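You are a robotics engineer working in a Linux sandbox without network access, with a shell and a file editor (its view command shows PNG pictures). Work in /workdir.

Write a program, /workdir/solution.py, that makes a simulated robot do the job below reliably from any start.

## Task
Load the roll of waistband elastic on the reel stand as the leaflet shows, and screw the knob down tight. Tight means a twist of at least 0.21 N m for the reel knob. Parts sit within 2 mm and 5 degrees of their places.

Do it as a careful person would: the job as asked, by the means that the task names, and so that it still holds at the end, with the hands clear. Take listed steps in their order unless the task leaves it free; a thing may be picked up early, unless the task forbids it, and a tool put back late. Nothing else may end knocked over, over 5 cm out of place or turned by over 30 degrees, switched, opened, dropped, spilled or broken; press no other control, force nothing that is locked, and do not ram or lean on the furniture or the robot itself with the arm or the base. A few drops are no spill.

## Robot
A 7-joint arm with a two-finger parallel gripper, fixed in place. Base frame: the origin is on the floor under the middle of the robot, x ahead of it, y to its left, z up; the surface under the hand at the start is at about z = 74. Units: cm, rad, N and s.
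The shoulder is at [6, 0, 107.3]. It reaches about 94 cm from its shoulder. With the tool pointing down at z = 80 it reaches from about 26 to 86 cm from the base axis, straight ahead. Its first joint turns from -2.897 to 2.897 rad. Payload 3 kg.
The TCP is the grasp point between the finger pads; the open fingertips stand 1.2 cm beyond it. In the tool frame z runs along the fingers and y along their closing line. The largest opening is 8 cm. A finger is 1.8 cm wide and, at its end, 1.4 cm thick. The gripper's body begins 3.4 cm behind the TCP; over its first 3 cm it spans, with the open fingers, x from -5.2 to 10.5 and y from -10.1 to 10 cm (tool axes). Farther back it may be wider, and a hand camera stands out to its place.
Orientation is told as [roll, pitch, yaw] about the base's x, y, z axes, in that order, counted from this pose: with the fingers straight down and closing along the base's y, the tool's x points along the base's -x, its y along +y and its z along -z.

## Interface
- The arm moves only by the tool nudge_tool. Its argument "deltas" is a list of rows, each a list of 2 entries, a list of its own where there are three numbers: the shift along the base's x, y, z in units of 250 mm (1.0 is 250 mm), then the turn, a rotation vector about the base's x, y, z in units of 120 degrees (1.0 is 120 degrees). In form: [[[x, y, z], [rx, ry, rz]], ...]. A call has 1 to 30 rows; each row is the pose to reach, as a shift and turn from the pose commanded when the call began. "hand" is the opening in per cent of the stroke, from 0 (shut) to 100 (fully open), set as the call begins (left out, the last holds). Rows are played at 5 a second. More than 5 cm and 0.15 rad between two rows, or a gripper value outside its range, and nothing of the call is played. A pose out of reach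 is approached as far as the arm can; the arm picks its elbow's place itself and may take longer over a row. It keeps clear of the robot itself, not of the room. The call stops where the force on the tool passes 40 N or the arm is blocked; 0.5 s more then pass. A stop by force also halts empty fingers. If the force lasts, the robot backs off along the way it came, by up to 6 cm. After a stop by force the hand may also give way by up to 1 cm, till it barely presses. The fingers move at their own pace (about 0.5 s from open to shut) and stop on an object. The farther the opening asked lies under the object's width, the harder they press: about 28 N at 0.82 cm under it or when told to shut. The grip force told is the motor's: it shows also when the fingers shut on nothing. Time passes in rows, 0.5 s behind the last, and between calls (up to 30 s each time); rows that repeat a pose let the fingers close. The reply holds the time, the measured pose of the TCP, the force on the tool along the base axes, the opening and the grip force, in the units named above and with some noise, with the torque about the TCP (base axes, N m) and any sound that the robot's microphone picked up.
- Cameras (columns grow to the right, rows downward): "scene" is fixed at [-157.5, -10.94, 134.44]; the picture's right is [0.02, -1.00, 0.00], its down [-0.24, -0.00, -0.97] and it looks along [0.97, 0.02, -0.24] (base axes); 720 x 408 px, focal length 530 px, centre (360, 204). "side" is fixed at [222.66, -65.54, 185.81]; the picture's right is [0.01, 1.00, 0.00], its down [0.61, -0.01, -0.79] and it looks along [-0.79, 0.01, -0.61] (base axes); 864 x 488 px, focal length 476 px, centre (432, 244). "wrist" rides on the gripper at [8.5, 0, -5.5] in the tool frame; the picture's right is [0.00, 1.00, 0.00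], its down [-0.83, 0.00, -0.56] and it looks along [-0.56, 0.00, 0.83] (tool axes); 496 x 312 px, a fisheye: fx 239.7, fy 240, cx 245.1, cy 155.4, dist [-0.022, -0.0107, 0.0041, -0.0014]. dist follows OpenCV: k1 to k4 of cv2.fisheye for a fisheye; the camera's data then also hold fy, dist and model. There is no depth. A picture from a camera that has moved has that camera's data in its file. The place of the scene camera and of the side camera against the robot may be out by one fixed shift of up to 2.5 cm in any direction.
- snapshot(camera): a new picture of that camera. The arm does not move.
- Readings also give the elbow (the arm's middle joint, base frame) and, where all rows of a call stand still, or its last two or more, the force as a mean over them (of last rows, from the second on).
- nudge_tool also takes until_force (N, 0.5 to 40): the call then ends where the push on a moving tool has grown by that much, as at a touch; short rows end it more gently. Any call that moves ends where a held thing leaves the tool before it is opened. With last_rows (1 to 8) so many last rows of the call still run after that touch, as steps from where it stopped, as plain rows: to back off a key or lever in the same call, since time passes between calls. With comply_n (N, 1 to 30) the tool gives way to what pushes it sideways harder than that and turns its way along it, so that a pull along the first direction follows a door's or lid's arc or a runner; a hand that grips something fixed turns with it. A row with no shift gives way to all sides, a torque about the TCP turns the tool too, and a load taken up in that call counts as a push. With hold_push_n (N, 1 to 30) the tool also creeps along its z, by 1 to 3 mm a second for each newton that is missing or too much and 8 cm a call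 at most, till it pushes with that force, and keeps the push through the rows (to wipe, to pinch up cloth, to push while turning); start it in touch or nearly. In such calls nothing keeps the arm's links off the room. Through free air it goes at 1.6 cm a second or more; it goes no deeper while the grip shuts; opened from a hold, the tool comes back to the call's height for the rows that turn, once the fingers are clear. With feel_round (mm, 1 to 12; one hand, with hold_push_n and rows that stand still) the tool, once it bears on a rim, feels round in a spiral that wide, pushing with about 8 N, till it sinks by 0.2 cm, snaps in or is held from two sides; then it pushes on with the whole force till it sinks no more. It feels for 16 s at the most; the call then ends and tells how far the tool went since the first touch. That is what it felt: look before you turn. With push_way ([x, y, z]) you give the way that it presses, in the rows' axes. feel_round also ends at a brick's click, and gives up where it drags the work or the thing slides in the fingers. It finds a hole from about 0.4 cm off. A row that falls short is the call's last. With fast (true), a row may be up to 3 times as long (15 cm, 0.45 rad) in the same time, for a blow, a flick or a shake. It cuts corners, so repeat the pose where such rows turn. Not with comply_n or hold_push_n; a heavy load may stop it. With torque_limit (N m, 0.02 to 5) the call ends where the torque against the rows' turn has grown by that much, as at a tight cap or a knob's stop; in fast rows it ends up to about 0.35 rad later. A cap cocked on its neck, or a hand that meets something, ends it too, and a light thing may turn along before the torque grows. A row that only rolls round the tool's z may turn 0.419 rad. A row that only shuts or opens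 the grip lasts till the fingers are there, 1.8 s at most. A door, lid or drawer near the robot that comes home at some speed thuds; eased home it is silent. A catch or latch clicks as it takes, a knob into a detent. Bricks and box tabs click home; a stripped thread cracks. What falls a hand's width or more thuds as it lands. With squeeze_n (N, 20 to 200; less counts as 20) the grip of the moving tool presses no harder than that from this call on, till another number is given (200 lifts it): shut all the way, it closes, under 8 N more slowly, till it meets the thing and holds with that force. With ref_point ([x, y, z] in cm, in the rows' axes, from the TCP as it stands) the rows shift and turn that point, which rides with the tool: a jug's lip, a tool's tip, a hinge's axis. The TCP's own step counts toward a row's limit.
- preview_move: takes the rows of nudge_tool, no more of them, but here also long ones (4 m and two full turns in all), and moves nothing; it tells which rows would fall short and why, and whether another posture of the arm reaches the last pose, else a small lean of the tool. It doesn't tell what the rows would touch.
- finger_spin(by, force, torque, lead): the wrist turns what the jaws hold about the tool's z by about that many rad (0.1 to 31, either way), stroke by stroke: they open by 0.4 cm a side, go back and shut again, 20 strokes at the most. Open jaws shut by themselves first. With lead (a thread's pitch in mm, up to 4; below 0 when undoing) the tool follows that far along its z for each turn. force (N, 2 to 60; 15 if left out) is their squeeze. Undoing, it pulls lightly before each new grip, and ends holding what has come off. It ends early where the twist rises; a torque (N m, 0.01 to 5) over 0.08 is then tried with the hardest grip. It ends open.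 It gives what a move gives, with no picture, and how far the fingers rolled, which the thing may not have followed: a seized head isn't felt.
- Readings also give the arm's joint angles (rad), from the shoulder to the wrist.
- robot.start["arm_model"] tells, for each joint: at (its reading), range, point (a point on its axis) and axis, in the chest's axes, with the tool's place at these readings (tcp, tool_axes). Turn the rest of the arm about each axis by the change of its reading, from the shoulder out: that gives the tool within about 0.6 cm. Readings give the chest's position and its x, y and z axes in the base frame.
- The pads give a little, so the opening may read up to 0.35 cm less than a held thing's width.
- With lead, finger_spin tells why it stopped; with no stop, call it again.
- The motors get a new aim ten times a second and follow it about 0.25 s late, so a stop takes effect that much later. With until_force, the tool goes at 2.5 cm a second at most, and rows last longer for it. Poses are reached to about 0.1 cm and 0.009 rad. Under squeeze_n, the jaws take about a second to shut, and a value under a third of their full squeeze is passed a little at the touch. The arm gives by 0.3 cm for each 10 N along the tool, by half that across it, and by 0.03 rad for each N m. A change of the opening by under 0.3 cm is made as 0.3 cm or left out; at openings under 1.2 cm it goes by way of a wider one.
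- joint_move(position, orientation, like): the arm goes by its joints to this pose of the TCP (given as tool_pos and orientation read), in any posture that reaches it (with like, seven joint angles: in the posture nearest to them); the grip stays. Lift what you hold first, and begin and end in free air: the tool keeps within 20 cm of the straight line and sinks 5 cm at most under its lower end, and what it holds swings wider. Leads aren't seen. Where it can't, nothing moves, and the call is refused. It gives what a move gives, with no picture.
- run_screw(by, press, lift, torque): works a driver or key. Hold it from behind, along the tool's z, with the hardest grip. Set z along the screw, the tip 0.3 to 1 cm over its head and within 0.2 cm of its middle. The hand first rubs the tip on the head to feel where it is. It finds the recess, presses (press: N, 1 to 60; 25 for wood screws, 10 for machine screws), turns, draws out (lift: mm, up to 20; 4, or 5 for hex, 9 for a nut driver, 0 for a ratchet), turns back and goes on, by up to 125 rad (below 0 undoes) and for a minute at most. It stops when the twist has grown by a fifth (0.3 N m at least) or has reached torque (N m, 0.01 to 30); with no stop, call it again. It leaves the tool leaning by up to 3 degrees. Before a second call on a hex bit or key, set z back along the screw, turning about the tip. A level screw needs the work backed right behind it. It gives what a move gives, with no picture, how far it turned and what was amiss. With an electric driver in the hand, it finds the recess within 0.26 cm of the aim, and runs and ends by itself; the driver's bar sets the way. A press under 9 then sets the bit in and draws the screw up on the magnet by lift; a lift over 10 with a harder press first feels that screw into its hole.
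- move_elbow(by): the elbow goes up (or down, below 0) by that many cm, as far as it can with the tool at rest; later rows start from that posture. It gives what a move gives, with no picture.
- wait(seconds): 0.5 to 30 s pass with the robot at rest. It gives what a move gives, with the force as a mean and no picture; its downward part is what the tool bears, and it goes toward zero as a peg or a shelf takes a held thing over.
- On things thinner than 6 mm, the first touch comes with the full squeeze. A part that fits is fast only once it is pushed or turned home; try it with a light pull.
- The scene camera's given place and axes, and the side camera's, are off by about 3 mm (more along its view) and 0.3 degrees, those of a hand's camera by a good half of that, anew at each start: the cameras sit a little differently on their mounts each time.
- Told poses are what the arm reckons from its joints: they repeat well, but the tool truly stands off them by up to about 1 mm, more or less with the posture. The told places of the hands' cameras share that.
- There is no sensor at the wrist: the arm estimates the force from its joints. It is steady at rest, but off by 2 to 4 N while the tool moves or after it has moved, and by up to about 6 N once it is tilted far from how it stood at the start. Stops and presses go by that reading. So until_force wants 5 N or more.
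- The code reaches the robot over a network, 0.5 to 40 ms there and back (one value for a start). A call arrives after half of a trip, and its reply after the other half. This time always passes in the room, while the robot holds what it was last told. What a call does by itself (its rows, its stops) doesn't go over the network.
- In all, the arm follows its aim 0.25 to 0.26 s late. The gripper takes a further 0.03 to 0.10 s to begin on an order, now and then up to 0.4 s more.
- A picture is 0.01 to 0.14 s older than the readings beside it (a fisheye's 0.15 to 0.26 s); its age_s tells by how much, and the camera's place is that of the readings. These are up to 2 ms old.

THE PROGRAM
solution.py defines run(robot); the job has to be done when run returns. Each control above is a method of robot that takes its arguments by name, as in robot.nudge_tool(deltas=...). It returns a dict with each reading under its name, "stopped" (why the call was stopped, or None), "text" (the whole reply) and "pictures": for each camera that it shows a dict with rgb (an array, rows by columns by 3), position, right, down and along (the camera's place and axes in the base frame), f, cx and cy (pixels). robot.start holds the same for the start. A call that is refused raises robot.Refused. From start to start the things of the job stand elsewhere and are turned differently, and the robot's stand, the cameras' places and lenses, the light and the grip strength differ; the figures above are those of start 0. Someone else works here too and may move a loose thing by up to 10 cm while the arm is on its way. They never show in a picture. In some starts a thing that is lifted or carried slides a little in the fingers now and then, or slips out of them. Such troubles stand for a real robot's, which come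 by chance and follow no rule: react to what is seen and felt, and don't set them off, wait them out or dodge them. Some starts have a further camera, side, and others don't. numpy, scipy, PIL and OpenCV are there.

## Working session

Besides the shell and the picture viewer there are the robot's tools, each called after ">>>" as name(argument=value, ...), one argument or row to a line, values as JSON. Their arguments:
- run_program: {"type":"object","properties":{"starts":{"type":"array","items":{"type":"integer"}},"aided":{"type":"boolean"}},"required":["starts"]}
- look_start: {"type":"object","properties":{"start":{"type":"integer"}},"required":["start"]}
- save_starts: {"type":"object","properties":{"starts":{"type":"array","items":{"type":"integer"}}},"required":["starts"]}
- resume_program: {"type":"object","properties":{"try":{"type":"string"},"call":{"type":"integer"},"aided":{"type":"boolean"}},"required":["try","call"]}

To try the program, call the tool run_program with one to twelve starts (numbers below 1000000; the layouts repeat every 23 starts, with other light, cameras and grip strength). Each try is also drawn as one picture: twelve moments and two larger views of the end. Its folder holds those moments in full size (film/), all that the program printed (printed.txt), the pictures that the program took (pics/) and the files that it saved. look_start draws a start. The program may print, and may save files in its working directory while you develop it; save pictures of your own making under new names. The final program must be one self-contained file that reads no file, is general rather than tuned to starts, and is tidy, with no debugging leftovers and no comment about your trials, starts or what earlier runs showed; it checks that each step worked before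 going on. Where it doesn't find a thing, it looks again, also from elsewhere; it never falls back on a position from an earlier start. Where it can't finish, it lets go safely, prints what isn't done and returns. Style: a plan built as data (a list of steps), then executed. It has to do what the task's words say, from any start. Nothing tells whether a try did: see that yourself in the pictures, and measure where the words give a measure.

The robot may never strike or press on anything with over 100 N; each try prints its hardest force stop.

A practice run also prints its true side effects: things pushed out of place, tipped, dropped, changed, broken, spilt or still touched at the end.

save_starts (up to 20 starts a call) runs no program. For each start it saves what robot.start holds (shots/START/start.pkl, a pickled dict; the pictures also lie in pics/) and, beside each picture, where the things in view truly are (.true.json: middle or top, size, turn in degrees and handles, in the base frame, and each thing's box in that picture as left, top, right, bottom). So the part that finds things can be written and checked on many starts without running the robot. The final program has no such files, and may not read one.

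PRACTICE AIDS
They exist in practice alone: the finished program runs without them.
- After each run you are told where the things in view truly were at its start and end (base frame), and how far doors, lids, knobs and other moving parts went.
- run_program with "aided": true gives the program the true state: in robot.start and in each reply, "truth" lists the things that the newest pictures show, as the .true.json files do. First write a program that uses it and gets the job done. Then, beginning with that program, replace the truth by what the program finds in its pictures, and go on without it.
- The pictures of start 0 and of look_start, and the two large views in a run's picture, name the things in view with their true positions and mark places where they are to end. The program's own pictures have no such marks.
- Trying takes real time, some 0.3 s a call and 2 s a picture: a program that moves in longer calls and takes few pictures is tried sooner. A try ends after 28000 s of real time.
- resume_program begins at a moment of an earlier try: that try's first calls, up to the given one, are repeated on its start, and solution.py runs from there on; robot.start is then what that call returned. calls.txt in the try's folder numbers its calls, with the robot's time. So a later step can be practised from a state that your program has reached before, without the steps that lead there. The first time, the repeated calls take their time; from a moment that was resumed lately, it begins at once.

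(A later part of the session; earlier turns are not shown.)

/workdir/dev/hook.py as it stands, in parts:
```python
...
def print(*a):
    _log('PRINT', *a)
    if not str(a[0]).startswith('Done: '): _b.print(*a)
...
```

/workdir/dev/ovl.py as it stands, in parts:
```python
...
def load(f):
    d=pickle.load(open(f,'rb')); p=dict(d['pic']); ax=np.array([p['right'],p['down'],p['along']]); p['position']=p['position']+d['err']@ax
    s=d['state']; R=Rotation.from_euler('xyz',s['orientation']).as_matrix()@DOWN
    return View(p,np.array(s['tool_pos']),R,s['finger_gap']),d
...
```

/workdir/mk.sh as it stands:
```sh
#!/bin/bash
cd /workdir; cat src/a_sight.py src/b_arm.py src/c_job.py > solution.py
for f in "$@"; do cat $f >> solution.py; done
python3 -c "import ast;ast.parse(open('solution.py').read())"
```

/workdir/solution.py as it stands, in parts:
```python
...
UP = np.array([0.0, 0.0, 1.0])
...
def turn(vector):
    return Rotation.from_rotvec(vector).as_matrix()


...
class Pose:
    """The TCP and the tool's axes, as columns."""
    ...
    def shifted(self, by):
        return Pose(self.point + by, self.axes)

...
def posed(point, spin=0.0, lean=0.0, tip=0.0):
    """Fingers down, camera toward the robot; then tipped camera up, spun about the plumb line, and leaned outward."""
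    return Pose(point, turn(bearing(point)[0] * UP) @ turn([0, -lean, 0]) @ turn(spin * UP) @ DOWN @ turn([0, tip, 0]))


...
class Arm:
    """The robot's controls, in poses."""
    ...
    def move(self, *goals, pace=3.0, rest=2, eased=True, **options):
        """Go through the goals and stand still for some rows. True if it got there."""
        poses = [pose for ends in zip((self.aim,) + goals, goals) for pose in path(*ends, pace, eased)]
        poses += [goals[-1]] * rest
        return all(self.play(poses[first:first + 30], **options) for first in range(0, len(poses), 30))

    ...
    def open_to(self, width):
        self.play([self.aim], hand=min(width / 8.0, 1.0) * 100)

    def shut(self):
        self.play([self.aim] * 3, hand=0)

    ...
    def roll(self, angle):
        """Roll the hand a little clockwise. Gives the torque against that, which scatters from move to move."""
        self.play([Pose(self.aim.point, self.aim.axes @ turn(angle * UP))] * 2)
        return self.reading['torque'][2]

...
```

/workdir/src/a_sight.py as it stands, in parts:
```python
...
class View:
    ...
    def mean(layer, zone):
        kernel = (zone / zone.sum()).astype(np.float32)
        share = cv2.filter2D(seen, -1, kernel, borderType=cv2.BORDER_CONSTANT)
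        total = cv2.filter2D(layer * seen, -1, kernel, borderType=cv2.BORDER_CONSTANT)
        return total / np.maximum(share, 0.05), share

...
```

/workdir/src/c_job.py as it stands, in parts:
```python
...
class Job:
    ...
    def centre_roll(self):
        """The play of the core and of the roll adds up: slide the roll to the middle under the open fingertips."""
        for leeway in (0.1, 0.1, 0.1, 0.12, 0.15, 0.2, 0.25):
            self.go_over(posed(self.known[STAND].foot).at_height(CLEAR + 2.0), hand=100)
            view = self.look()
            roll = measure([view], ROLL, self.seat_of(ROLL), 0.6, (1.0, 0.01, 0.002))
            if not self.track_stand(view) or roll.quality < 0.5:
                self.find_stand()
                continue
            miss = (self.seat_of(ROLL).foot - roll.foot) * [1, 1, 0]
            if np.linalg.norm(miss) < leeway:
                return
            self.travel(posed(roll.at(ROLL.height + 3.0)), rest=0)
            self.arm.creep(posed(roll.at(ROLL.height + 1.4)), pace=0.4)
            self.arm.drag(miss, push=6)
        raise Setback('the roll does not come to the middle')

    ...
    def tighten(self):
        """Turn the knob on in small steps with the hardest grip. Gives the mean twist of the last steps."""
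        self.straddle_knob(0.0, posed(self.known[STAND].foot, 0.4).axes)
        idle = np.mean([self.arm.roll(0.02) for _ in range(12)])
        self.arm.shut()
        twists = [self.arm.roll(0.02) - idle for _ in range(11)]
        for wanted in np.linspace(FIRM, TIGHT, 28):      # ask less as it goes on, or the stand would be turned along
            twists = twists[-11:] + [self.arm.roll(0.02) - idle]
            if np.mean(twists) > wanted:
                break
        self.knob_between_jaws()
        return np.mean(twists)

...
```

```bash
cd /workdir && python3 - <<'E'
import re,glob,pickle,numpy as np
np.set_printoptions(precision=2,suppress=True,linewidth=250)
for d in sorted(glob.glob('runs/048_*')):
    L=open(d+'/log.txt').read().splitlines()
    R=[l for l in L if re.match(r'[\d.]+ roll<tighten',l)]
    M=np.array([float(re.search(r'Mz ([-\d.]+)',l).group(1)) for l in R])
    G=np.array([float(re.search(r'gap ([-\d.]+)',l).group(1)) for l in R])
    print(d[5:],'idle %.2f'%M[:12].mean(),'net',M[12:]-M[:12].mean())
    if '2025' in d: print('   gap',G[12:])
    S=[pickle.load(open(f,'rb')) for f in sorted(glob.glob(d+'/snap_*.pkl'))]
    idx=[i for i,s in enumerate(S) if '_tighten2' in s['who']]
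    for i in (idx[0],idx[-1]):
        t={x['name']:np.array(x['centre']) for x in S[i]['truth']}
        print('    ',{k.split()[-1]+k[0]:(t[k]-t['reel stand'])[:2].round(1).tolist() for k in ('lower flange','reel core','elastic roll','upper flange','reel knob') if k in t}, t['reel stand'])
E
```

```text
048_start2025 idle 0.13 net [ 0.18  0.15  0.24  0.17  0.21  0.19  0.06 -0.07 -0.01 -0.12 -0.02  0.29  0.14  0.12  0.32  0.39  0.29  0.33  0.3   0.17  0.29  0.19  0.24  0.26  0.27  0.37  0.35  0.14  0.21  0.45  0.23  0.31  0.46  0.19  0.26  0.41  0.26  0.53]
   gap [3.12 3.12 3.12 3.1  3.1  3.08 3.08 3.08 3.06 3.06 3.06 3.06 3.06 3.06 3.06 3.06 3.06 3.06 3.06 3.06 3.06 3.06 3.06 3.06 3.06 3.06 3.06 3.06 3.06 3.06 3.06 3.06 3.06 3.06 3.06 3.06 3.06 3.06]
     {'flangel': [0.0, 0.0], 'corer': [-0.1, 0.0], 'rolle': [0.0, 0.1], 'flangeu': [0.0, 0.0], 'knobr': [0.0, 0.0]} [24.4 69.8 78.4]
     {'flangel': [0.0, 0.1], 'corer': [-0.1, 0.0], 'rolle': [0.0, 0.1], 'flangeu': [0.0, 0.0], 'knobr': [0.0, 0.0]} [24.5 69.8 78.4]
048_start2026 idle -0.07 net [ 0.26  0.32  0.27  0.21  0.12  0.04  0.08  0.09  0.17  0.12 -0.06  0.23  0.26  0.41  0.4   0.25  0.43  0.37  0.42  0.3   0.39  0.37  0.4   0.54]
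     {'flangel': [0.0, 0.0], 'corer': [0.0, 0.0], 'rolle': [0.1, -0.1], 'flangeu': [0.0, 0.0], 'knobr': [0.0, 0.0]} [ 63.9 -25.1  78.4]
     {'flangel': [0.1, -0.1], 'corer': [0.1, 0.0], 'rolle': [0.1, -0.1], 'flangeu': [0.0, -0.1], 'knobr': [0.0, 0.0]} [ 63.9 -25.1  78.4]
048_start2028 idle 0.00 net [0.23 0.32 0.29 0.3  0.38 0.38 0.33 0.46 0.46 0.33 0.36 0.46 0.49 0.36 0.39 0.41 0.34 0.57]
     {'flangel': [0.0, 0.1], 'corer': [0.0, 0.0], 'rolle': [0.0, 0.0], 'flangeu': [0.0, 0.1], 'knobr': [0.0, 0.0]} [ 63.3 -32.2  78.4]
     {'flangel': [0.0, 0.1], 'corer': [0.0, 0.0], 'rolle': [0.0, 0.0], 'flangeu': [0.0, 0.1], 'knobr': [0.0, 0.0]} [ 63.3 -32.2  78.4]
048_start2030 idle 0.04 net [ 0.17  0.22  0.26  0.18  0.13  0.1   0.01 -0.14 -0.19  0.16  0.07  0.21  0.28  0.34  0.19  0.27  0.2   0.36  0.46  0.46  0.18  0.35  0.32  0.39  0.49  0.36  0.45  0.41]
     {'flangel': [0.0, -0.1], 'corer': [0.0, -0.1], 'rolle': [-0.1, -0.1], 'flangeu': [0.0, -0.1], 'knobr': [0.0, 0.0]} [30.  67.7 78.4]
     {'flangel': [0.0, -0.1], 'corer': [0.0, -0.1], 'rolle': [-0.1, -0.1], 'flangeu': [0.0, -0.1], 'knobr': [0.0, 0.0]} [30.  67.7 78.4]
048_start2037 idle -0.18 net [ 0.23  0.29  0.25  0.3   0.33  0.3   0.2  -0.05 -0.03  0.04  0.04 -0.2   0.2   0.43  0.39  0.55  0.45  0.27  0.27  0.38  0.47  0.64  0.53  0.4 ]
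     {'flangel': [0.0, 0.0], 'corer': [0.1, -0.1], 'rolle': [0.0, 0.0], 'flangeu': [0.0, -0.1], 'knobr': [0.0, 0.0]} [ 57.7 -36.8  78.4]
     {'flangel': [0.0, 0.0], 'corer': [0.1, -0.1], 'rolle': [0.0, 0.0], 'flangeu': [0.0, -0.1], 'knobr': [0.0, 0.0]} [ 57.7 -36.8  78.4]
048_start2041 idle 0.10 net [0.38 0.25 0.13 0.09 0.27 0.37 0.21 0.51 0.37 0.57 0.58 0.58 0.61 0.32 0.64]
     {'flangel': [0.0, 0.0], 'corer': [0.1, 0.0], 'rolle': [0.1, 0.0], 'flangeu': [-0.1, 0.0], 'knobr': [0.0, 0.0]} [ 61.5 -29.8  78.4]
     {'flangel': [0.1, 0.0], 'corer': [0.1, 0.1], 'rolle': [0.2, 0.0], 'flangeu': [0.0, 0.0], 'knobr': [0.0, 0.0]} [ 61.4 -29.8  78.4]
```

```bash
cd /workdir && python3 - <<'E'
import re,glob,numpy as np
np.set_printoptions(precision=2,suppress=True,linewidth=250)
def v(l): return np.array([float(x) for x in re.search(r'\[([^\]]*)\]',l).group(1).split()])
for d in sorted(glob.glob('runs/03[56]_*')+glob.glob('runs/04[58]_*')):
    L=open(d+'/log.txt').read().splitlines()
    ms=[]; last=None
    for i,l in enumerate(L):
        if 'fit elastic roll centre_roll' in l:
            k=[x for x in L[i+1:i+3] if 'track_stand' in x][0]; ms.append(np.linalg.norm((v(l)-v(k))[:2])); roll=v(l); low=v(k)
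    st=[v(l) for l in L if 'fit reel stand track_stand' in l][-1]
    print(d[5:],'miss',np.array(ms),'lower-stand %.2f roll-stand %.2f'%(np.linalg.norm((low-st)[:2]),np.linalg.norm((roll-st)[:2])))
E
```

```text
035_start2020 miss [0.12 0.02] lower-stand 0.01 roll-stand 0.03
035_start2021 miss [0.07] lower-stand 0.04 roll-stand 0.10
035_start2022 miss [0.02] lower-stand 0.06 roll-stand 0.04
035_start2023 miss [0.07] lower-stand 0.11 roll-stand 0.06
035_start2024 miss [0.03] lower-stand 0.02 roll-stand 0.04
035_start2025 miss [0.09] lower-stand 0.01 roll-stand 0.09
035_start2026 miss [0.04] lower-stand 0.06 roll-stand 0.10
035_start2027 miss [0.13 0.03] lower-stand 0.06 roll-stand 0.07
035_start2028 miss [0.1  0.04] lower-stand 0.06 roll-stand 0.02
035_start2029 miss [0.] lower-stand 0.04 roll-stand 0.04
035_start2030 miss [0.08] lower-stand 0.02 roll-stand 0.09
035_start2031 miss [0.09] lower-stand 0.04 roll-stand 0.10
036_start2032 miss [0.18 0.03] lower-stand 0.01 roll-stand 0.04
036_start2033 miss [0.12 0.07] lower-stand 0.08 roll-stand 0.04
036_start2034 miss [0.13 0.05] lower-stand 0.04 roll-stand 0.07
036_start2035 miss [0.11 0.06] lower-stand 0.04 roll-stand 0.09
036_start2036 miss [0.16 0.11 0.1 ] lower-stand 0.07 roll-stand 0.03
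036_start2037 miss [0.13 0.08] lower-stand 0.04 roll-stand 0.06
036_start2038 miss [0.1  0.03] lower-stand 0.12 roll-stand 0.12
036_start2039 miss [0.18 0.06] lower-stand 0.07 roll-stand 0.05
036_start2040 miss [0.09] lower-stand 0.02 roll-stand 0.10
036_start2041 miss [0.07] lower-stand 0.06 roll-stand 0.13
036_start2042 miss [0.09] lower-stand 0.06 roll-stand 0.14
036_start2043 miss [0.1] lower-stand 0.06 roll-stand 0.05
045_start2025 miss [0.1  0.02] lower-stand 0.05 roll-stand 0.03
045_start2026 miss [0.11 0.07] lower-stand 0.05 roll-stand 0.06
045_start2034 miss [0.09] lower-stand 0.04 roll-stand 0.12
045_start2037 miss [0.18 0.1  0.04] lower-stand 0.04 roll-stand 0.04
045_start2041 miss [0.02] lower-stand 0.02 roll-stand 0.02
045_start2042 miss [0.04] lower-stand 0.04 roll-stand 0.07
048_start2025 miss [0.15 0.06] lower-stand 0.04 roll-stand 0.06
048_start2026 miss [0.11 0.04] lower-stand 0.06 roll-stand 0.09
048_start2028 miss [0.14 0.05] lower-stand 0.05 roll-stand 0.00
048_start2030 miss [0.16 0.04] lower-stand 0.06 roll-stand 0.08
048_start2037 miss [0.17 0.02] lower-stand 0.04 roll-stand 0.02
048_start2041 miss [0.09] lower-stand 0.18 roll-stand 0.23
```

```bash
cd /workdir && python3 - <<'E'
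p='src/c_job.py'; s=open(p).read()
assert s.count("for leeway in (0.1, 0.1, 0.1, 0.12, 0.15, 0.2, 0.25):")==1
s=s.replace("for leeway in (0.1, 0.1, 0.1, 0.12, 0.15, 0.2, 0.25):","for leeway in (0.07, 0.08, 0.1, 0.12, 0.15, 0.2, 0.25):")
s=s.replace("""        idle = np.mean([self.arm.roll(0.02) for _ in range(12)])
""","""        idle = np.mean([self.arm.roll(0.02) for _ in range(12)])      # what the open hand reads
""")
open(p,'w').write(s)
E
./mk.sh; awk 'length > 120 {print FILENAME": "FNR": "length}' solution.py; grep -n "open(\|pickle\|truth\|import \|print(" solution.py; grep -n "#" solution.py | grep -v "# ---" | cut -c1-150 | wc -l; sed -n '/    def fasten/,/    def knob_between/p' solution.py; python3 - <<'E'
import ast,re
src=open('/workdir/solution.py').read(); t=ast.parse(src)
names=[n.name for n in ast.walk(t) if isinstance(n,(ast.FunctionDef,ast.ClassDef))]+[x.id for n in t.body if isinstance(n,ast.Assign) for tg in n.targets for x in ast.walk(tg) if isinstance(x,ast.Name)]
print('unused:',[n for n in names if len(re.findall(r'\b'+n+r'\b',src))<2])
E
md5sum solution.py
```

```text
6:from contextlib import suppress
7:from dataclasses import dataclass, replace
8:from itertools import combinations, product
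10:import cv2
11:import numpy as np
12:from scipy.ndimage import gaussian_filter1d
13:from scipy.optimize import least_squares
14:from scipy.spatial.transform import Rotation
1117:    def knob_in_the_open(self):
1133:        self.pick(KNOB, self.knob_in_the_open())
1161:                print(f'The knob takes a twist of {twist:.2f} N m.')
1258:            print(f'Trying again: {setback}.')
1269:            print(f'Stopped: {trouble}. Not done: ' + '; '.join(left.title for left in PLAN[number:]) + '.')
1273:        print(f'Done: {step.title}.')
35
    def fasten(self):
        """Screw the knob on until it is down on the flange and tight."""
        if KNOB in self.taken_at:
            self.find_stand()
        if KNOB not in self.taken_at or self.knob_height() is None:
            self.start_knob()
        over = self.knob_between_jaws()
        for _ in range(8):
            heading = self.arm.pose.axes[:, 1]
            self.straddle_knob(over, turn(np.arctan2(-heading[0], heading[1]) * UP) @ DOWN)
            snug = self.arm.screw(31.0, SNUG, PITCH)
            over = self.knob_between_jaws()
            twist = self.tighten() if snug and over < 0.2 else 0.0
            if twist > TIGHT:
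                print(f'The knob takes a twist of {twist:.2f} N m.')
                return
        raise Stuck('the knob does not come tight')

    def tighten(self):
        """Turn the knob on in small steps with the hardest grip. Gives the mean twist of the last steps."""
        self.straddle_knob(0.0, posed(self.known[STAND].foot, 0.4).axes)
        idle = np.mean([self.arm.roll(0.02) for _ in range(12)])      # what the open hand reads
        self.arm.shut()
        twists = [self.arm.roll(0.02) - idle for _ in range(11)]
        for wanted in np.linspace(FIRM, TIGHT, 28):      # ask less as it goes on, or the stand would be turned along
            twists = twists[-11:] + [self.arm.roll(0.02) - idle]
            if np.mean(twists) > wanted:
                break
        self.knob_between_jaws()
        return np.mean(twists)

    def straddle_knob(self, over, axes):
        """Centre the open jaws on the knob, which stands this far over its seat."""
        if not self.arm.creep(Pose(self.seat_of(KNOB).at(max(over, 0.0) + FITTINGS[KNOB].grip), axes)):
            raise Setback('the fingers met something at the knob')

    def knob_between_jaws(self):
unused: []
4ec3c7c40e692ad52bdaa43ec5e2d4e5  solution.py
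```

>>> run_program(
  starts=[3000,3001,3002,3003,3004,3005,3006,3007,3008,3009,3010,3011],
)

```text
start 3000: the program ran to its end; ended at 379 s after 171 calls; force stops 0; side effects: none; picture: runs/049_start3000/film.png
truly, at the start (base frame, cm): reel stand middle [23.4, 74.8, 78.4], turned -10.0 degrees; lower flange middle [2.5, 61.8, 76.1], turned 145.0 degrees; reel core middle [38.6, 63.4, 76.0], turned 165.0 degrees; elastic roll middle [50.6, 74.5, 76.0], turned -27.0 degrees; upper flange middle [3.5, 80.5, 75.8], turned 1.0 degrees; reel knob middle [49.0, 63.5, 75.8], turned 0.0 degrees; elastic board middle [44.5, 71.0, 74.4], turned 0.0 degrees
truly, at the end (base frame, cm): reel stand middle [23.4, 74.7, 78.4], turned -11.0 degrees; lower flange middle [23.4, 74.7, 78.3], turned 127.0 degrees; reel core middle [23.4, 74.6, 78.5], turned 177.0 degrees; elastic roll middle [23.4, 74.6, 78.5], turned -11.0 degrees; upper flange middle [23.4, 74.7, 80.8], turned -16.0 degrees; reel knob middle [23.4, 74.7, 82.9], turned -28.0 degrees; flange board middle [3.6, 72.5, 74.4], turned 1.0 degrees; elastic board middle [44.5, 71.0, 74.4], turned 0.0 degrees
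Done: bring the hand forward.
Done: find the parts.
Done: check the hand camera.
Done: measure the stand.
Done: put the lower flange on the spindle.
Done: put the core over its hub.
Done: put the roll over the core.
Done: centre the roll.
Done: put the upper flange on.
The knob takes a twist of 0.31 N m.
Done: screw the knob down tight.
Done: take the hand clear and check the reel.

start 3001: the program ran to its end; ended at 383 s after 172 calls; force stops 0; side effects: none; picture: runs/049_start3001/film.png
truly, at the start (base frame, cm): reel stand middle [64.1, -35.9, 78.4], turned -92.0 degrees; lower flange middle [51.5, -7.1, 76.1], turned -151.0 degrees; reel core middle [53.5, -51.0, 76.0], turned -90.0 degrees; elastic roll middle [72.5, -58.0, 76.0], turned -85.0 degrees; upper flange middle [70.5, -12.8, 75.8], turned -90.0 degrees; reel knob middle [53.6, -57.5, 75.8], turned 78.0 degrees; flange board middle [62.5, -12.8, 74.4], turned -90.0 degrees
truly, at the end (base frame, cm): reel stand middle [64.0, -35.8, 78.4], turned -94.0 degrees; lower flange middle [64.1, -35.8, 78.3], turned -176.0 degrees; reel core middle [64.1, -35.8, 78.5], turned -78.0 degrees; elastic roll middle [64.1, -35.9, 78.5], turned -80.0 degrees; upper flange middle [64.1, -35.8, 80.8], turned -111.0 degrees; reel knob middle [64.0, -35.8, 82.9], turned 51.0 degrees; flange board middle [62.5, -12.8, 74.4], turned -90.0 degrees; elastic board middle [61.0, -54.5, 74.4], turned -90.0 degrees; leaflet middle [89.5, -34.5, 87.3], turned -90.0 degrees
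Done: bring the hand forward.
Done: find the parts.
Done: check the hand camera.
Done: measure the stand.
Done: put the lower flange on the spindle.
Done: put the core over its hub.
Done: put the roll over the core.
Done: centre the roll.
Done: put the upper flange on.
The knob takes a twist of 0.35 N m.
Done: screw the knob down tight.
Done: take the hand clear and check the reel.

start 3002: the program ran to its end; ended at 376 s after 158 calls; force stops 0; side effects: none; picture: runs/049_start3002/film.png
truly, at the start (base frame, cm): reel stand middle [62.5, -28.5, 78.4], turned -83.0 degrees; lower flange middle [53.1, -1.4, 76.1], turned -80.0 degrees; reel core middle [53.2, -43.1, 76.0], turned 79.0 degrees; elastic roll middle [68.4, -57.3, 76.0], turned 97.0 degrees; upper flange middle [70.5, -9.5, 75.8], turned -90.0 degrees; reel knob middle [56.7, -53.3, 75.8], turned -54.0 degrees
truly, at the end (base frame, cm): reel stand middle [62.5, -28.4, 78.4], turned -84.0 degrees; lower flange middle [62.4, -28.4, 78.3], turned -106.0 degrees; reel core middle [62.5, -28.4, 78.5], turned 94.0 degrees; elastic roll middle [62.4, -28.4, 78.5], turned 112.0 degrees; upper flange middle [62.4, -28.4, 80.8], turned -110.0 degrees; reel knob middle [62.5, -28.4, 82.9], turned -80.0 degrees; flange board middle [62.5, -9.5, 74.4], turned -90.0 degrees; elastic board middle [61.0, -49.5, 74.4], turned -90.0 degrees; leaflet middle [89.5, -29.5, 87.3], turned -90.0 degrees
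Done: bring the hand forward.
Done: find the parts.
Done: check the hand camera.
Done: measure the stand.
Done: put the lower flange on the spindle.
Done: put the core over its hub.
Done: put the roll over the core.
Done: centre the roll.
Done: put the upper flange on.
The knob takes a twist of 0.39 N m.
Done: screw the knob down tight.
Done: take the hand clear and check the reel.

start 3003: the program ran to its end; ended at 487 s after 253 calls; force stops 0; side effects: none; picture: runs/049_start3003/film.png
truly, at the start (base frame, cm): reel stand middle [64.8, -40.4, 78.4], turned -168.0 degrees; lower flange middle [54.5, -19.5, 76.1], turned -90.0 degrees; reel core middle [53.8, -55.6, 76.0], turned -90.0 degrees; elastic roll middle [70.4, -61.1, 76.0], turned -58.0 degrees; upper flange middle [70.5, -19.5, 75.8], turned -90.0 degrees; reel knob middle [55.3, -63.7, 75.8], turned -53.0 degrees; flange board middle [62.5, -19.5, 74.4], turned -90.0 degrees
truly, at the end (base frame, cm): reel stand middle [64.6, -40.5, 78.4], turned -167.0 degrees; lower flange middle [64.5, -40.5, 78.3], turned -102.0 degrees; reel core middle [64.5, -40.5, 78.5], turned -74.0 degrees; elastic roll middle [64.5, -40.5, 78.5], turned -50.0 degrees; upper flange middle [64.5, -40.5, 80.8], turned -109.0 degrees; reel knob middle [64.6, -40.5, 82.9], turned -76.0 degrees; flange board middle [62.5, -19.5, 74.4], turned -90.0 degrees; elastic board middle [61.3, -59.2, 74.4], turned -90.0 degrees; leaflet middle [89.5, -39.5, 87.3], turned -90.0 degrees
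Done: bring the hand forward.
Done: find the parts.
Done: check the hand camera.
Done: measure the stand.
Done: put the lower flange on the spindle.
Trying again: the reel core is no longer where it was.
Done: put the core over its hub.
Done: put the roll over the core.
Done: centre the roll.
Done: put the upper flange on.
The knob takes a twist of 0.30 N m.
Done: screw the knob down tight.
Done: take the hand clear and check the reel.

start 3004: the program ran to its end; ended at 443 s after 192 calls; force stops 0; side effects: none; picture: runs/049_start3004/film.png
truly, at the start (base frame, cm): reel stand middle [62.6, -39.2, 78.4], turned -102.0 degrees; lower flange middle [50.8, -20.7, 76.1], turned -171.0 degrees; reel core middle [53.5, -56.0, 76.0], turned -90.0 degrees; elastic roll middle [71.4, -56.1, 76.0], turned 82.0 degrees; upper flange middle [70.5, -19.5, 75.8], turned -90.0 degrees; reel knob middle [53.5, -64.0, 75.8], turned -90.0 degrees; flange board middle [62.5, -19.5, 74.4], turned -90.0 degrees
truly, at the end (base frame, cm): reel stand middle [70.1, -37.5, 78.4], turned -107.0 degrees; lower flange middle [70.1, -37.5, 78.3], turned -180.0 degrees; reel core middle [70.1, -37.6, 78.5], turned -76.0 degrees; elastic roll middle [70.0, -37.5, 78.5], turned 89.0 degrees; upper flange middle [70.1, -37.5, 80.8], turned -109.0 degrees; reel knob middle [70.1, -37.5, 82.9], turned -119.0 degrees; flange board middle [62.5, -19.5, 74.4], turned -90.0 degrees; leaflet middle [89.5, -39.5, 87.3], turned -90.0 degrees; elastic board middle [61.0, -59.5, 74.4], turned -90.0 degrees
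Done: bring the hand forward.
Done: find the parts.
Done: check the hand camera.
Done: measure the stand.
Done: put the lower flange on the spindle.
Trying again: the reel core is not in the jaws.
Trying again: the reel core is not in the jaws.
Done: put the core over its hub.
Done: put the roll over the core.
Done: centre the roll.
Done: put the upper flange on.
Trying again: the knob is not on the stud.
The knob takes a twist of 0.43 N m.
Done: screw the knob down tight.
Done: take the hand clear and check the reel.

start 3005: the program ran to its end; ended at 380 s after 160 calls; force stops 0; side effects: none; picture: runs/049_start3005/film.png
truly, at the start (base frame, cm): reel stand middle [58.4, -32.7, 78.4], turned -89.0 degrees; lower flange middle [51.6, -5.5, 76.0], turned -24.0 degrees; reel core middle [56.3, -49.8, 76.0], turned -98.0 degrees; elastic roll middle [67.1, -61.7, 76.0], turned -133.0 degrees; upper flange middle [70.5, -11.5, 75.8], turned -5.0 degrees; reel knob middle [63.5, -47.5, 75.8], turned -129.0 degrees; flange board middle [62.5, -14.5, 74.4], turned -90.0 degrees
truly, at the end (base frame, cm): reel stand middle [58.4, -32.7, 78.4], turned -90.0 degrees; lower flange middle [58.4, -32.7, 78.3], turned -49.0 degrees; reel core middle [58.5, -32.7, 78.5], turned -86.0 degrees; elastic roll middle [58.4, -32.7, 78.5], turned -121.0 degrees; upper flange middle [58.4, -32.6, 80.8], turned -27.0 degrees; reel knob middle [58.4, -32.7, 82.9], turned -158.0 degrees; flange board middle [62.5, -14.5, 74.4], turned -90.0 degrees; elastic board middle [63.2, -54.3, 74.4], turned -98.0 degrees; leaflet middle [89.5, -34.5, 87.3], turned -90.0 degrees
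Done: bring the hand forward.
Done: find the parts.
Done: check the hand camera.
Done: measure the stand.
Done: put the lower flange on the spindle.
Done: put the core over its hub.
Done: put the roll over the core.
Done: centre the roll.
Done: put the upper flange on.
The knob takes a twist of 0.37 N m.
Done: screw the knob down tight.
Done: take the hand clear and check the reel.

start 3006: the program ran to its end; ended at 409 s after 165 calls; force stops 0; side effects: none; picture: runs/049_start3006/film.png
truly, at the start (base frame, cm): reel stand middle [63.9, -20.2, 78.4], turned 168.0 degrees; lower flange middle [50.8, 8.6, 76.1], turned -70.0 degrees; reel core middle [54.6, -36.8, 76.0], turned 0.0 degrees; elastic roll middle [69.1, -47.4, 76.0], turned 51.0 degrees; upper flange middle [71.0, -1.5, 75.8], turned 93.0 degrees; reel knob middle [53.5, -44.0, 75.8], turned -90.0 degrees; flange board middle [62.5, 0.5, 74.4], turned -90.0 degrees
truly, at the end (base frame, cm): reel stand middle [63.8, -20.1, 78.4], turned 169.0 degrees; lower flange middle [63.8, -20.1, 78.3], turned -99.0 degrees; reel core middle [63.8, -20.1, 78.5], turned 19.0 degrees; elastic roll middle [63.8, -20.1, 78.5], turned 74.0 degrees; upper flange middle [63.8, -20.1, 80.8], turned 76.0 degrees; reel knob middle [63.8, -20.1, 82.9], turned -103.0 degrees; flange board middle [62.5, 0.5, 74.4], turned -90.0 degrees; elastic board middle [61.0, -39.5, 74.4], turned -90.0 degrees; leaflet middle [89.5, -19.5, 87.3], turned -90.0 degrees
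Done: bring the hand forward.
Done: find the parts.
Done: check the hand camera.
Done: measure the stand.
Done: put the lower flange on the spindle.
Done: put the core over its hub.
Done: put the roll over the core.
Done: centre the roll.
Done: put the upper flange on.
The knob takes a twist of 0.42 N m.
Done: screw the knob down tight.
Done: take the hand clear and check the reel.

start 3007: the program ran to its end; ended at 420 s after 177 calls; force stops 0; side effects: none; picture: runs/049_start3007/film.png
truly, at the start (base frame, cm): reel stand middle [61.3, -29.7, 78.4], turned -150.0 degrees; lower flange middle [51.3, -3.6, 76.1], turned -167.0 degrees; reel core middle [53.5, -46.0, 76.0], turned -90.0 degrees; elastic roll middle [65.5, -54.6, 76.0], turned -77.0 degrees; upper flange middle [70.5, -9.5, 75.8], turned -90.0 degrees; reel knob middle [53.5, -54.0, 75.8], turned -90.0 degrees; flange board middle [62.5, -9.5, 74.4], turned -90.0 degrees
truly, at the end (base frame, cm): reel stand middle [60.9, -29.4, 78.4], turned -148.0 degrees; lower flange middle [60.9, -29.4, 78.3], turned 170.0 degrees; reel core middle [60.9, -29.4, 78.5], turned -122.0 degrees; elastic roll middle [60.8, -29.4, 78.5], turned -62.0 degrees; upper flange middle [60.9, -29.4, 80.8], turned -109.0 degrees; reel knob middle [60.9, -29.4, 82.9], turned -117.0 degrees; flange board middle [62.5, -9.5, 74.4], turned -90.0 degrees; elastic board middle [61.0, -49.5, 74.4], turned -90.0 degrees; leaflet middle [89.5, -29.5, 87.3], turned -90.0 degrees
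Done: bring the hand forward.
Done: find the parts.
Done: check the hand camera.
Done: measure the stand.
Done: put the lower flange on the spindle.
Trying again: the reel core is not in the jaws.
Done: put the core over its hub.
Done: put the roll over the core.
Done: centre the roll.
Done: put the upper flange on.
The knob takes a twist of 0.41 N m.
Done: screw the knob down tight.
Done: take the hand clear and check the reel.

start 3008: the program ran to its end; ended at 407 s after 171 calls; force stops 0; side effects: none; picture: runs/049_start3008/film.png
truly, at the start (base frame, cm): reel stand middle [64.6, -34.5, 78.4], turned 149.0 degrees; lower flange middle [51.0, -7.3, 76.1], turned 122.0 degrees; reel core middle [53.5, -51.0, 76.0], turned -90.0 degrees; elastic roll middle [63.9, -61.5, 76.0], turned 176.0 degrees; upper flange middle [70.1, -6.0, 75.8], turned 2.0 degrees; reel knob middle [53.5, -59.0, 75.8], turned -90.0 degrees; flange board middle [61.6, -14.0, 74.4], turned -88.0 degrees
truly, at the end (base frame, cm): reel stand middle [64.5, -34.5, 78.4], turned 149.0 degrees; lower flange middle [64.5, -34.5, 78.3], turned 102.0 degrees; reel core middle [64.5, -34.5, 78.5], turned -73.0 degrees; elastic roll middle [64.5, -34.5, 78.5], turned -163.0 degrees; upper flange middle [64.5, -34.5, 80.8], turned -24.0 degrees; reel knob middle [64.5, -34.5, 82.9], turned -104.0 degrees; flange board middle [61.6, -14.0, 74.4], turned -88.0 degrees; elastic board middle [61.0, -54.5, 74.4], turned -90.0 degrees; leaflet middle [89.5, -34.5, 87.3], turned -90.0 degrees
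Done: bring the hand forward.
Done: find the parts.
Done: check the hand camera.
Done: measure the stand.
Done: put the lower flange on the spindle.
Done: put the core over its hub.
Done: put the roll over the core.
Done: centre the roll.
Done: put the upper flange on.
The knob takes a twist of 0.37 N m.
Done: screw the knob down tight.
Done: take the hand clear and check the reel.

start 3009: the program ran to its end; ended at 429 s after 200 calls; force stops 0; side effects: none; picture: runs/049_start3009/film.png
truly, at the start (base frame, cm): reel stand middle [58.3, -25.6, 78.4], turned -91.0 degrees; lower flange middle [50.4, -5.6, 76.1], turned 17.0 degrees; reel core middle [53.5, -41.0, 76.0], turned -90.0 degrees; elastic roll middle [67.9, -42.2, 76.0], turned 74.0 degrees; upper flange middle [70.9, 4.5, 75.8], turned -84.0 degrees; reel knob middle [53.5, -49.0, 75.8], turned -90.0 degrees
truly, at the end (base frame, cm): reel stand middle [58.3, -25.6, 78.4], turned -91.0 degrees; lower flange middle [58.3, -25.6, 78.3], turned -2.0 degrees; reel core middle [58.3, -25.5, 78.5], turned -74.0 degrees; elastic roll middle [58.3, -25.6, 78.5], turned 80.0 degrees; upper flange middle [58.3, -25.6, 80.8], turned -115.0 degrees; reel knob middle [58.3, -25.6, 82.9], turned -101.0 degrees; flange board middle [62.5, -4.5, 74.4], turned -90.0 degrees; elastic board middle [61.0, -44.5, 74.4], turned -90.0 degrees; leaflet middle [89.5, -24.5, 87.3], turned -90.0 degrees
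Done: bring the hand forward.
Done: find the parts.
Done: check the hand camera.
Done: measure the stand.
Done: put the lower flange on the spindle.
Trying again: the reel core is no longer where it was.
Done: put the core over its hub.
Done: put the roll over the core.
Done: centre the roll.
Done: put the upper flange on.
The knob takes a twist of 0.33 N m.
Done: screw the knob down tight.
Done: take the hand clear and check the reel.

start 3010: the program ran to its end; ended at 386 s after 165 calls; force stops 0; side effects: none; picture: runs/049_start3010/film.png
truly, at the start (base frame, cm): reel stand middle [60.3, -24.1, 78.4], turned -83.0 degrees; lower flange middle [50.5, 3.7, 76.1], turned -19.0 degrees; reel core middle [53.5, -41.0, 76.0], turned -90.0 degrees; elastic roll middle [69.5, -51.2, 76.0], turned -175.0 degrees; upper flange middle [70.5, -4.5, 75.8], turned -90.0 degrees; reel knob middle [53.5, -49.0, 75.8], turned -90.0 degrees; elastic board middle [61.0, -44.5, 74.4], turned -90.0 degrees
truly, at the end (base frame, cm): reel stand middle [60.3, -24.1, 78.4], turned -83.0 degrees; lower flange middle [60.3, -24.1, 78.3], turned -48.0 degrees; reel core middle [60.3, -24.1, 78.5], turned -73.0 degrees; elastic roll middle [60.3, -24.1, 78.5], turned -160.0 degrees; upper flange middle [60.3, -24.1, 80.8], turned -111.0 degrees; reel knob middle [60.3, -24.1, 82.9], turned -105.0 degrees; flange board middle [62.5, -4.5, 74.4], turned -90.0 degrees; elastic board middle [61.0, -44.5, 74.4], turned -90.0 degrees; leaflet middle [89.5, -24.5, 87.3], turned -90.0 degrees
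Done: bring the hand forward.
Done: find the parts.
Done: check the hand camera.
Done: measure the stand.
Done: put the lower flange on the spindle.
Done: put the core over its hub.
Done: put the roll over the core.
Done: centre the roll.
Done: put the upper flange on.
The knob takes a twist of 0.38 N m.
Done: screw the knob down tight.
Done: take the hand clear and check the reel.

start 3011: the program ran to its end; ended at 461 s after 186 calls; force stops 0; side effects: none; picture: runs/049_start3011/film.png
truly, at the start (base frame, cm): reel stand middle [59.7, -26.3, 78.4], turned -92.0 degrees; lower flange middle [51.3, 0.8, 76.1], turned 177.0 degrees; reel core middle [54.0, -40.8, 76.0], turned -89.0 degrees; elastic roll middle [71.5, -44.3, 76.0], turned -104.0 degrees; upper flange middle [68.9, 4.2, 75.8], turned -97.0 degrees; reel knob middle [60.4, -39.8, 75.8], turned -168.0 degrees
truly, at the end (base frame, cm): reel stand middle [59.6, -26.2, 78.4], turned -91.0 degrees; lower flange middle [59.6, -26.2, 78.3], turned 151.0 degrees; reel core middle [59.7, -26.2, 78.5], turned -65.0 degrees; elastic roll middle [59.6, -26.1, 78.5], turned -95.0 degrees; upper flange middle [59.6, -26.2, 80.8], turned -126.0 degrees; reel knob middle [59.6, -26.2, 82.9], turned 154.0 degrees; flange board middle [62.5, -4.5, 74.4], turned -90.0 degrees; elastic board middle [61.5, -44.1, 74.4], turned -89.0 degrees; leaflet middle [89.5, -24.5, 87.3], turned -90.0 degrees
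Done: bring the hand forward.
Done: find the parts.
Done: check the hand camera.
Done: measure the stand.
Done: put the lower flange on the spindle.
Done: put the core over its hub.
Done: put the roll over the core.
Done: centre the roll.
Done: put the upper flange on.
Trying again: the reel knob is not in the jaws.
The knob takes a twist of 0.41 N m.
Done: screw the knob down tight.
Done: take the hand clear and check the reel.
```

```bash
cd /workdir && cp solution.py final_v1.py && cat > dev/exp_fit.py <<'E'


def run(robot):
    arm = Arm(robot); np.set_printoptions(precision=2, suppress=True, linewidth=250)
    def yaw():
        t = {x['name']: x.get('yaw') for x in robot.snapshot(camera='wrist')['truth']}
        return t['reel knob'] - t['reel stand'], t['reel stand']
    y0, s0 = yaw()
    arm.move(posed(arm.aim.point, -0.3))
    arm.shut(); print('grip', arm.reading['grasp_force']); arm.move(Pose(arm.aim.point, arm.aim.axes @ turn(-1.7 * UP)))
    M, marks, G = [], [], []
    for k in range(90):
        M.append(arm.roll(0.02)); G.append(arm.gap)
        if k % 10 == 9 or k == 0:
            y, s = yaw(); marks.append((k, -((y - y0 + 180) % 360 - 180), s - s0))
    marks = np.array(marks); M = np.array(M); K = np.interp(np.arange(90), marks[:, 0], marks[:, 1])
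    fit = least_squares(lambda x: np.r_[x[0] + x[1] * np.maximum(K - x[2], 0) - M, 50 * (x[1] - 0.0095)], [-0.05, 0.0095, -35.0]).x
    print('knob %s stand %s\nM %s gap %s' % (marks[:, 1], marks[:, 2], M.reshape(-1, 10).mean(axis=1), np.array(G)[::10]))
    print('free %.3f slope %.4f seat at %.1f -> left at %.3f' % (*fit, -fit[1] * fit[2]))
    arm.open_to(5); arm.move(arm.aim.shifted(6 * UP))
E
./mk.sh dev/exp_fit.py; for s in 3000 3003 3009; do echo $s $(grep -c finger_spin runs/049_start$s/calls.txt) spins; grep finger_spin runs/049_start$s/calls.txt | tr '\n' ';'; echo; tail -6 runs/049_start$s/calls.txt | tr '\n' ';'; echo; done
```

```text
3000 4 spins
100 169.2 s finger_spin;104 234.6 s finger_spin;108 298.3 s finger_spin;112 324.1 s finger_spin;
166 372.6 s nudge_tool;167 372.6 s snapshot;168 374.0 s nudge_tool;169 376.3 s nudge_tool;170 376.3 s snapshot;171 379.2 s nudge_tool;
3003 4 spins
125 218.7 s finger_spin;129 289.0 s finger_spin;133 362.9 s finger_spin;192 427.9 s finger_spin;
248 480.4 s nudge_tool;249 480.4 s snapshot;250 481.9 s nudge_tool;251 484.2 s nudge_tool;252 484.2 s snapshot;253 486.8 s nudge_tool;
3009 4 spins
131 221.4 s finger_spin;135 285.8 s finger_spin;139 348.8 s finger_spin;143 373.4 s finger_spin;
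195 423.0 s nudge_tool;196 423.0 s snapshot;197 424.5 s nudge_tool;198 426.6 s nudge_tool;199 426.6 s snapshot;200 428.9 s nudge_tool;
```

>>> resume_program(
  try="049_start3003",
  call=249,
  aided=true,
)

```text
start 3003: the program ran to its end; ended at 572 s after 106 calls; force stops 0; side effects: none; picture: runs/050_start3003/film.png
truly, at the start (base frame, cm): reel stand middle [64.8, -40.4, 78.4], turned -168.0 degrees; lower flange middle [54.5, -19.5, 76.1], turned -90.0 degrees; reel core middle [53.8, -55.6, 76.0], turned -90.0 degrees; elastic roll middle [70.4, -61.1, 76.0], turned -58.0 degrees; upper flange middle [70.5, -19.5, 75.8], turned -90.0 degrees; reel knob middle [55.3, -63.7, 75.8], turned -53.0 degrees; flange board middle [62.5, -19.5, 74.4], turned -90.0 degrees
truly, at the end (base frame, cm): reel stand middle [64.6, -40.4, 78.4], turned -166.0 degrees; lower flange middle [64.6, -40.4, 78.3], turned -101.0 degrees; reel core middle [64.5, -40.4, 78.5], turned -74.0 degrees; elastic roll middle [64.6, -40.4, 78.5], turned -49.0 degrees; upper flange middle [64.6, -40.4, 80.8], turned -109.0 degrees; reel knob middle [64.6, -40.4, 82.9], turned -73.0 degrees; elastic board middle [61.3, -59.2, 74.4], turned -90.0 degrees; leaflet middle [89.5, -39.5, 87.3], turned -90.0 degrees; flange board middle [62.5, -19.5, 74.4], turned -90.0 degrees
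grip 20.4
knob [-14. -10.  -9.  -9.  -4.  -3.  -3.  -2.  -2.  -2.] stand [1. 1. 1. 1. 1. 1. 1. 1. 1. 1.]
M [ 0.24  0.18 -0.    0.26  0.11 -0.    0.24  0.12  0.02] gap [3.04 3.12 3.16 3.04 3.08 3.16 3.08 3.12 3.16]
free -0.085 slope 0.0039 seat at -60.8 -> left at 0.236
```

>>> resume_program(
  try="049_start3000",
  call=167,
  aided=true,
)

```text
start 3000: the program ran to its end; ended at 464 s after 106 calls; force stops 0; side effects: none; picture: runs/051_start3000/film.png
truly, at the start (base frame, cm): reel stand middle [23.4, 74.8, 78.4], turned -10.0 degrees; lower flange middle [2.5, 61.8, 76.1], turned 145.0 degrees; reel core middle [38.6, 63.4, 76.0], turned 165.0 degrees; elastic roll middle [50.6, 74.5, 76.0], turned -27.0 degrees; upper flange middle [3.5, 80.5, 75.8], turned 1.0 degrees; reel knob middle [49.0, 63.5, 75.8], turned 0.0 degrees; elastic board middle [44.5, 71.0, 74.4], turned 0.0 degrees
truly, at the end (base frame, cm): reel stand middle [23.3, 74.7, 78.4], turned -11.0 degrees; lower flange middle [23.3, 74.7, 78.3], turned 126.0 degrees; reel core middle [23.3, 74.6, 78.5], turned 176.0 degrees; elastic roll middle [23.3, 74.6, 78.5], turned -13.0 degrees; upper flange middle [23.3, 74.7, 80.8], turned -18.0 degrees; reel knob middle [23.3, 74.7, 82.9], turned -33.0 degrees; flange board middle [3.6, 72.5, 74.4], turned 1.0 degrees; leaflet middle [24.5, 99.5, 87.3], turned 0.0 degrees; elastic board middle [44.5, 71.0, 74.4], turned 0.0 degrees
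grip 40.5
knob [-79. -68. -57. -46. -35. -24. -14.  -3.   4.   5.] stand [0. 0. 0. 0. 0. 0. 0. 0. 0. 0.]
M [-0.33 -0.17 -0.04  0.03  0.08  0.15  0.25  0.32  0.21] gap [3.04 3.04 3.04 3.04 3.04 3.04 3.04 3.04 3.08]
free -0.734 slope 0.0073 seat at -138.1 -> left at 1.014
```

>>> resume_program(
  try="049_start3009",
  call=196,
  aided=true,
)

```text
start 3009: the program ran to its end; ended at 518 s after 106 calls; force stops 0; side effects: none; picture: runs/052_start3009/film.png
truly, at the start (base frame, cm): reel stand middle [58.3, -25.6, 78.4], turned -91.0 degrees; lower flange middle [50.4, -5.6, 76.1], turned 17.0 degrees; reel core middle [53.5, -41.0, 76.0], turned -90.0 degrees; elastic roll middle [67.9, -42.2, 76.0], turned 74.0 degrees; upper flange middle [70.9, 4.5, 75.8], turned -84.0 degrees; reel knob middle [53.5, -49.0, 75.8], turned -90.0 degrees
truly, at the end (base frame, cm): reel stand middle [58.3, -25.6, 78.4], turned -92.0 degrees; lower flange middle [58.3, -25.6, 78.3], turned -3.0 degrees; reel core middle [58.3, -25.6, 78.5], turned -75.0 degrees; elastic roll middle [58.3, -25.6, 78.5], turned 79.0 degrees; upper flange middle [58.3, -25.6, 80.8], turned -116.0 degrees; reel knob middle [58.3, -25.6, 82.9], turned -110.0 degrees; elastic board middle [61.0, -44.5, 74.4], turned -90.0 degrees; flange board middle [62.5, -4.5, 74.4], turned -90.0 degrees; leaflet middle [89.5, -24.5, 87.3], turned -90.0 degrees
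grip 23.5
knob [-78. -68. -57. -45. -34. -22. -11.  -1.   7.   8.] stand [ 0.  0.  0.  0.  0.  0.  0.  0. -1. -1.]
M [0.03 0.08 0.05 0.02 0.16 0.33 0.46 0.32 0.21] gap [3.07 3.07 3.07 3.07 3.07 3.07 3.07 3.07 3.1 ]
free 0.055 slope 0.0061 seat at -44.5 -> left at 0.273
```

```bash
cd /workdir && ./mk.sh && md5sum solution.py
```

```text
4ec3c7c40e692ad52bdaa43ec5e2d4e5  solution.py
```

```bash
cd /workdir && cat > dev/exp_noise.py <<'E'


def run(robot):
    arm = Arm(robot); np.set_printoptions(precision=2, suppress=True, linewidth=250)
    point = arm.aim.point
    for _ in range(2):
        arm.move(posed(point, 1.4))
        print('open', np.array([arm.roll(0.02) for k in range(100)]).reshape(-1, 10).mean(axis=1))
    arm.move(arm.aim.shifted(6 * UP))
E
./mk.sh dev/exp_noise.py
```

```text
(no output)
```

>>> resume_program(
  try="049_start3000",
  call=167,
  aided=true,
)

```text
start 3000: the program ran to its end; ended at 565 s after 203 calls; force stops 0; side effects: none; picture: runs/053_start3000/film.png
truly, at the start (base frame, cm): reel stand middle [23.4, 74.8, 78.4], turned -10.0 degrees; lower flange middle [2.5, 61.8, 76.1], turned 145.0 degrees; reel core middle [38.6, 63.4, 76.0], turned 165.0 degrees; elastic roll middle [50.6, 74.5, 76.0], turned -27.0 degrees; upper flange middle [3.5, 80.5, 75.8], turned 1.0 degrees; reel knob middle [49.0, 63.5, 75.8], turned 0.0 degrees; elastic board middle [44.5, 71.0, 74.4], turned 0.0 degrees
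truly, at the end (base frame, cm): reel stand middle [23.4, 74.7, 78.4], turned -11.0 degrees; lower flange middle [23.4, 74.7, 78.3], turned 127.0 degrees; elastic roll middle [23.4, 74.6, 78.5], turned -11.0 degrees; upper flange middle [23.4, 74.7, 80.8], turned -16.0 degrees; reel knob middle [23.4, 74.7, 82.9], turned -28.0 degrees; leaflet middle [24.5, 99.5, 87.3], turned 0.0 degrees; flange board middle [3.6, 72.5, 74.4], turned 1.0 degrees; elastic board middle [44.5, 71.0, 74.4], turned 0.0 degrees
open [-0.18 -0.25 -0.19 -0.08 -0.12 -0.18 -0.17 -0.12 -0.11 -0.22]
open [-0.2  -0.17 -0.16 -0.15 -0.14 -0.17 -0.19 -0.22 -0.11 -0.15]
```

```bash
cd /workdir && ./mk.sh && md5sum solution.py
```

```text
4ec3c7c40e692ad52bdaa43ec5e2d4e5  solution.py
```

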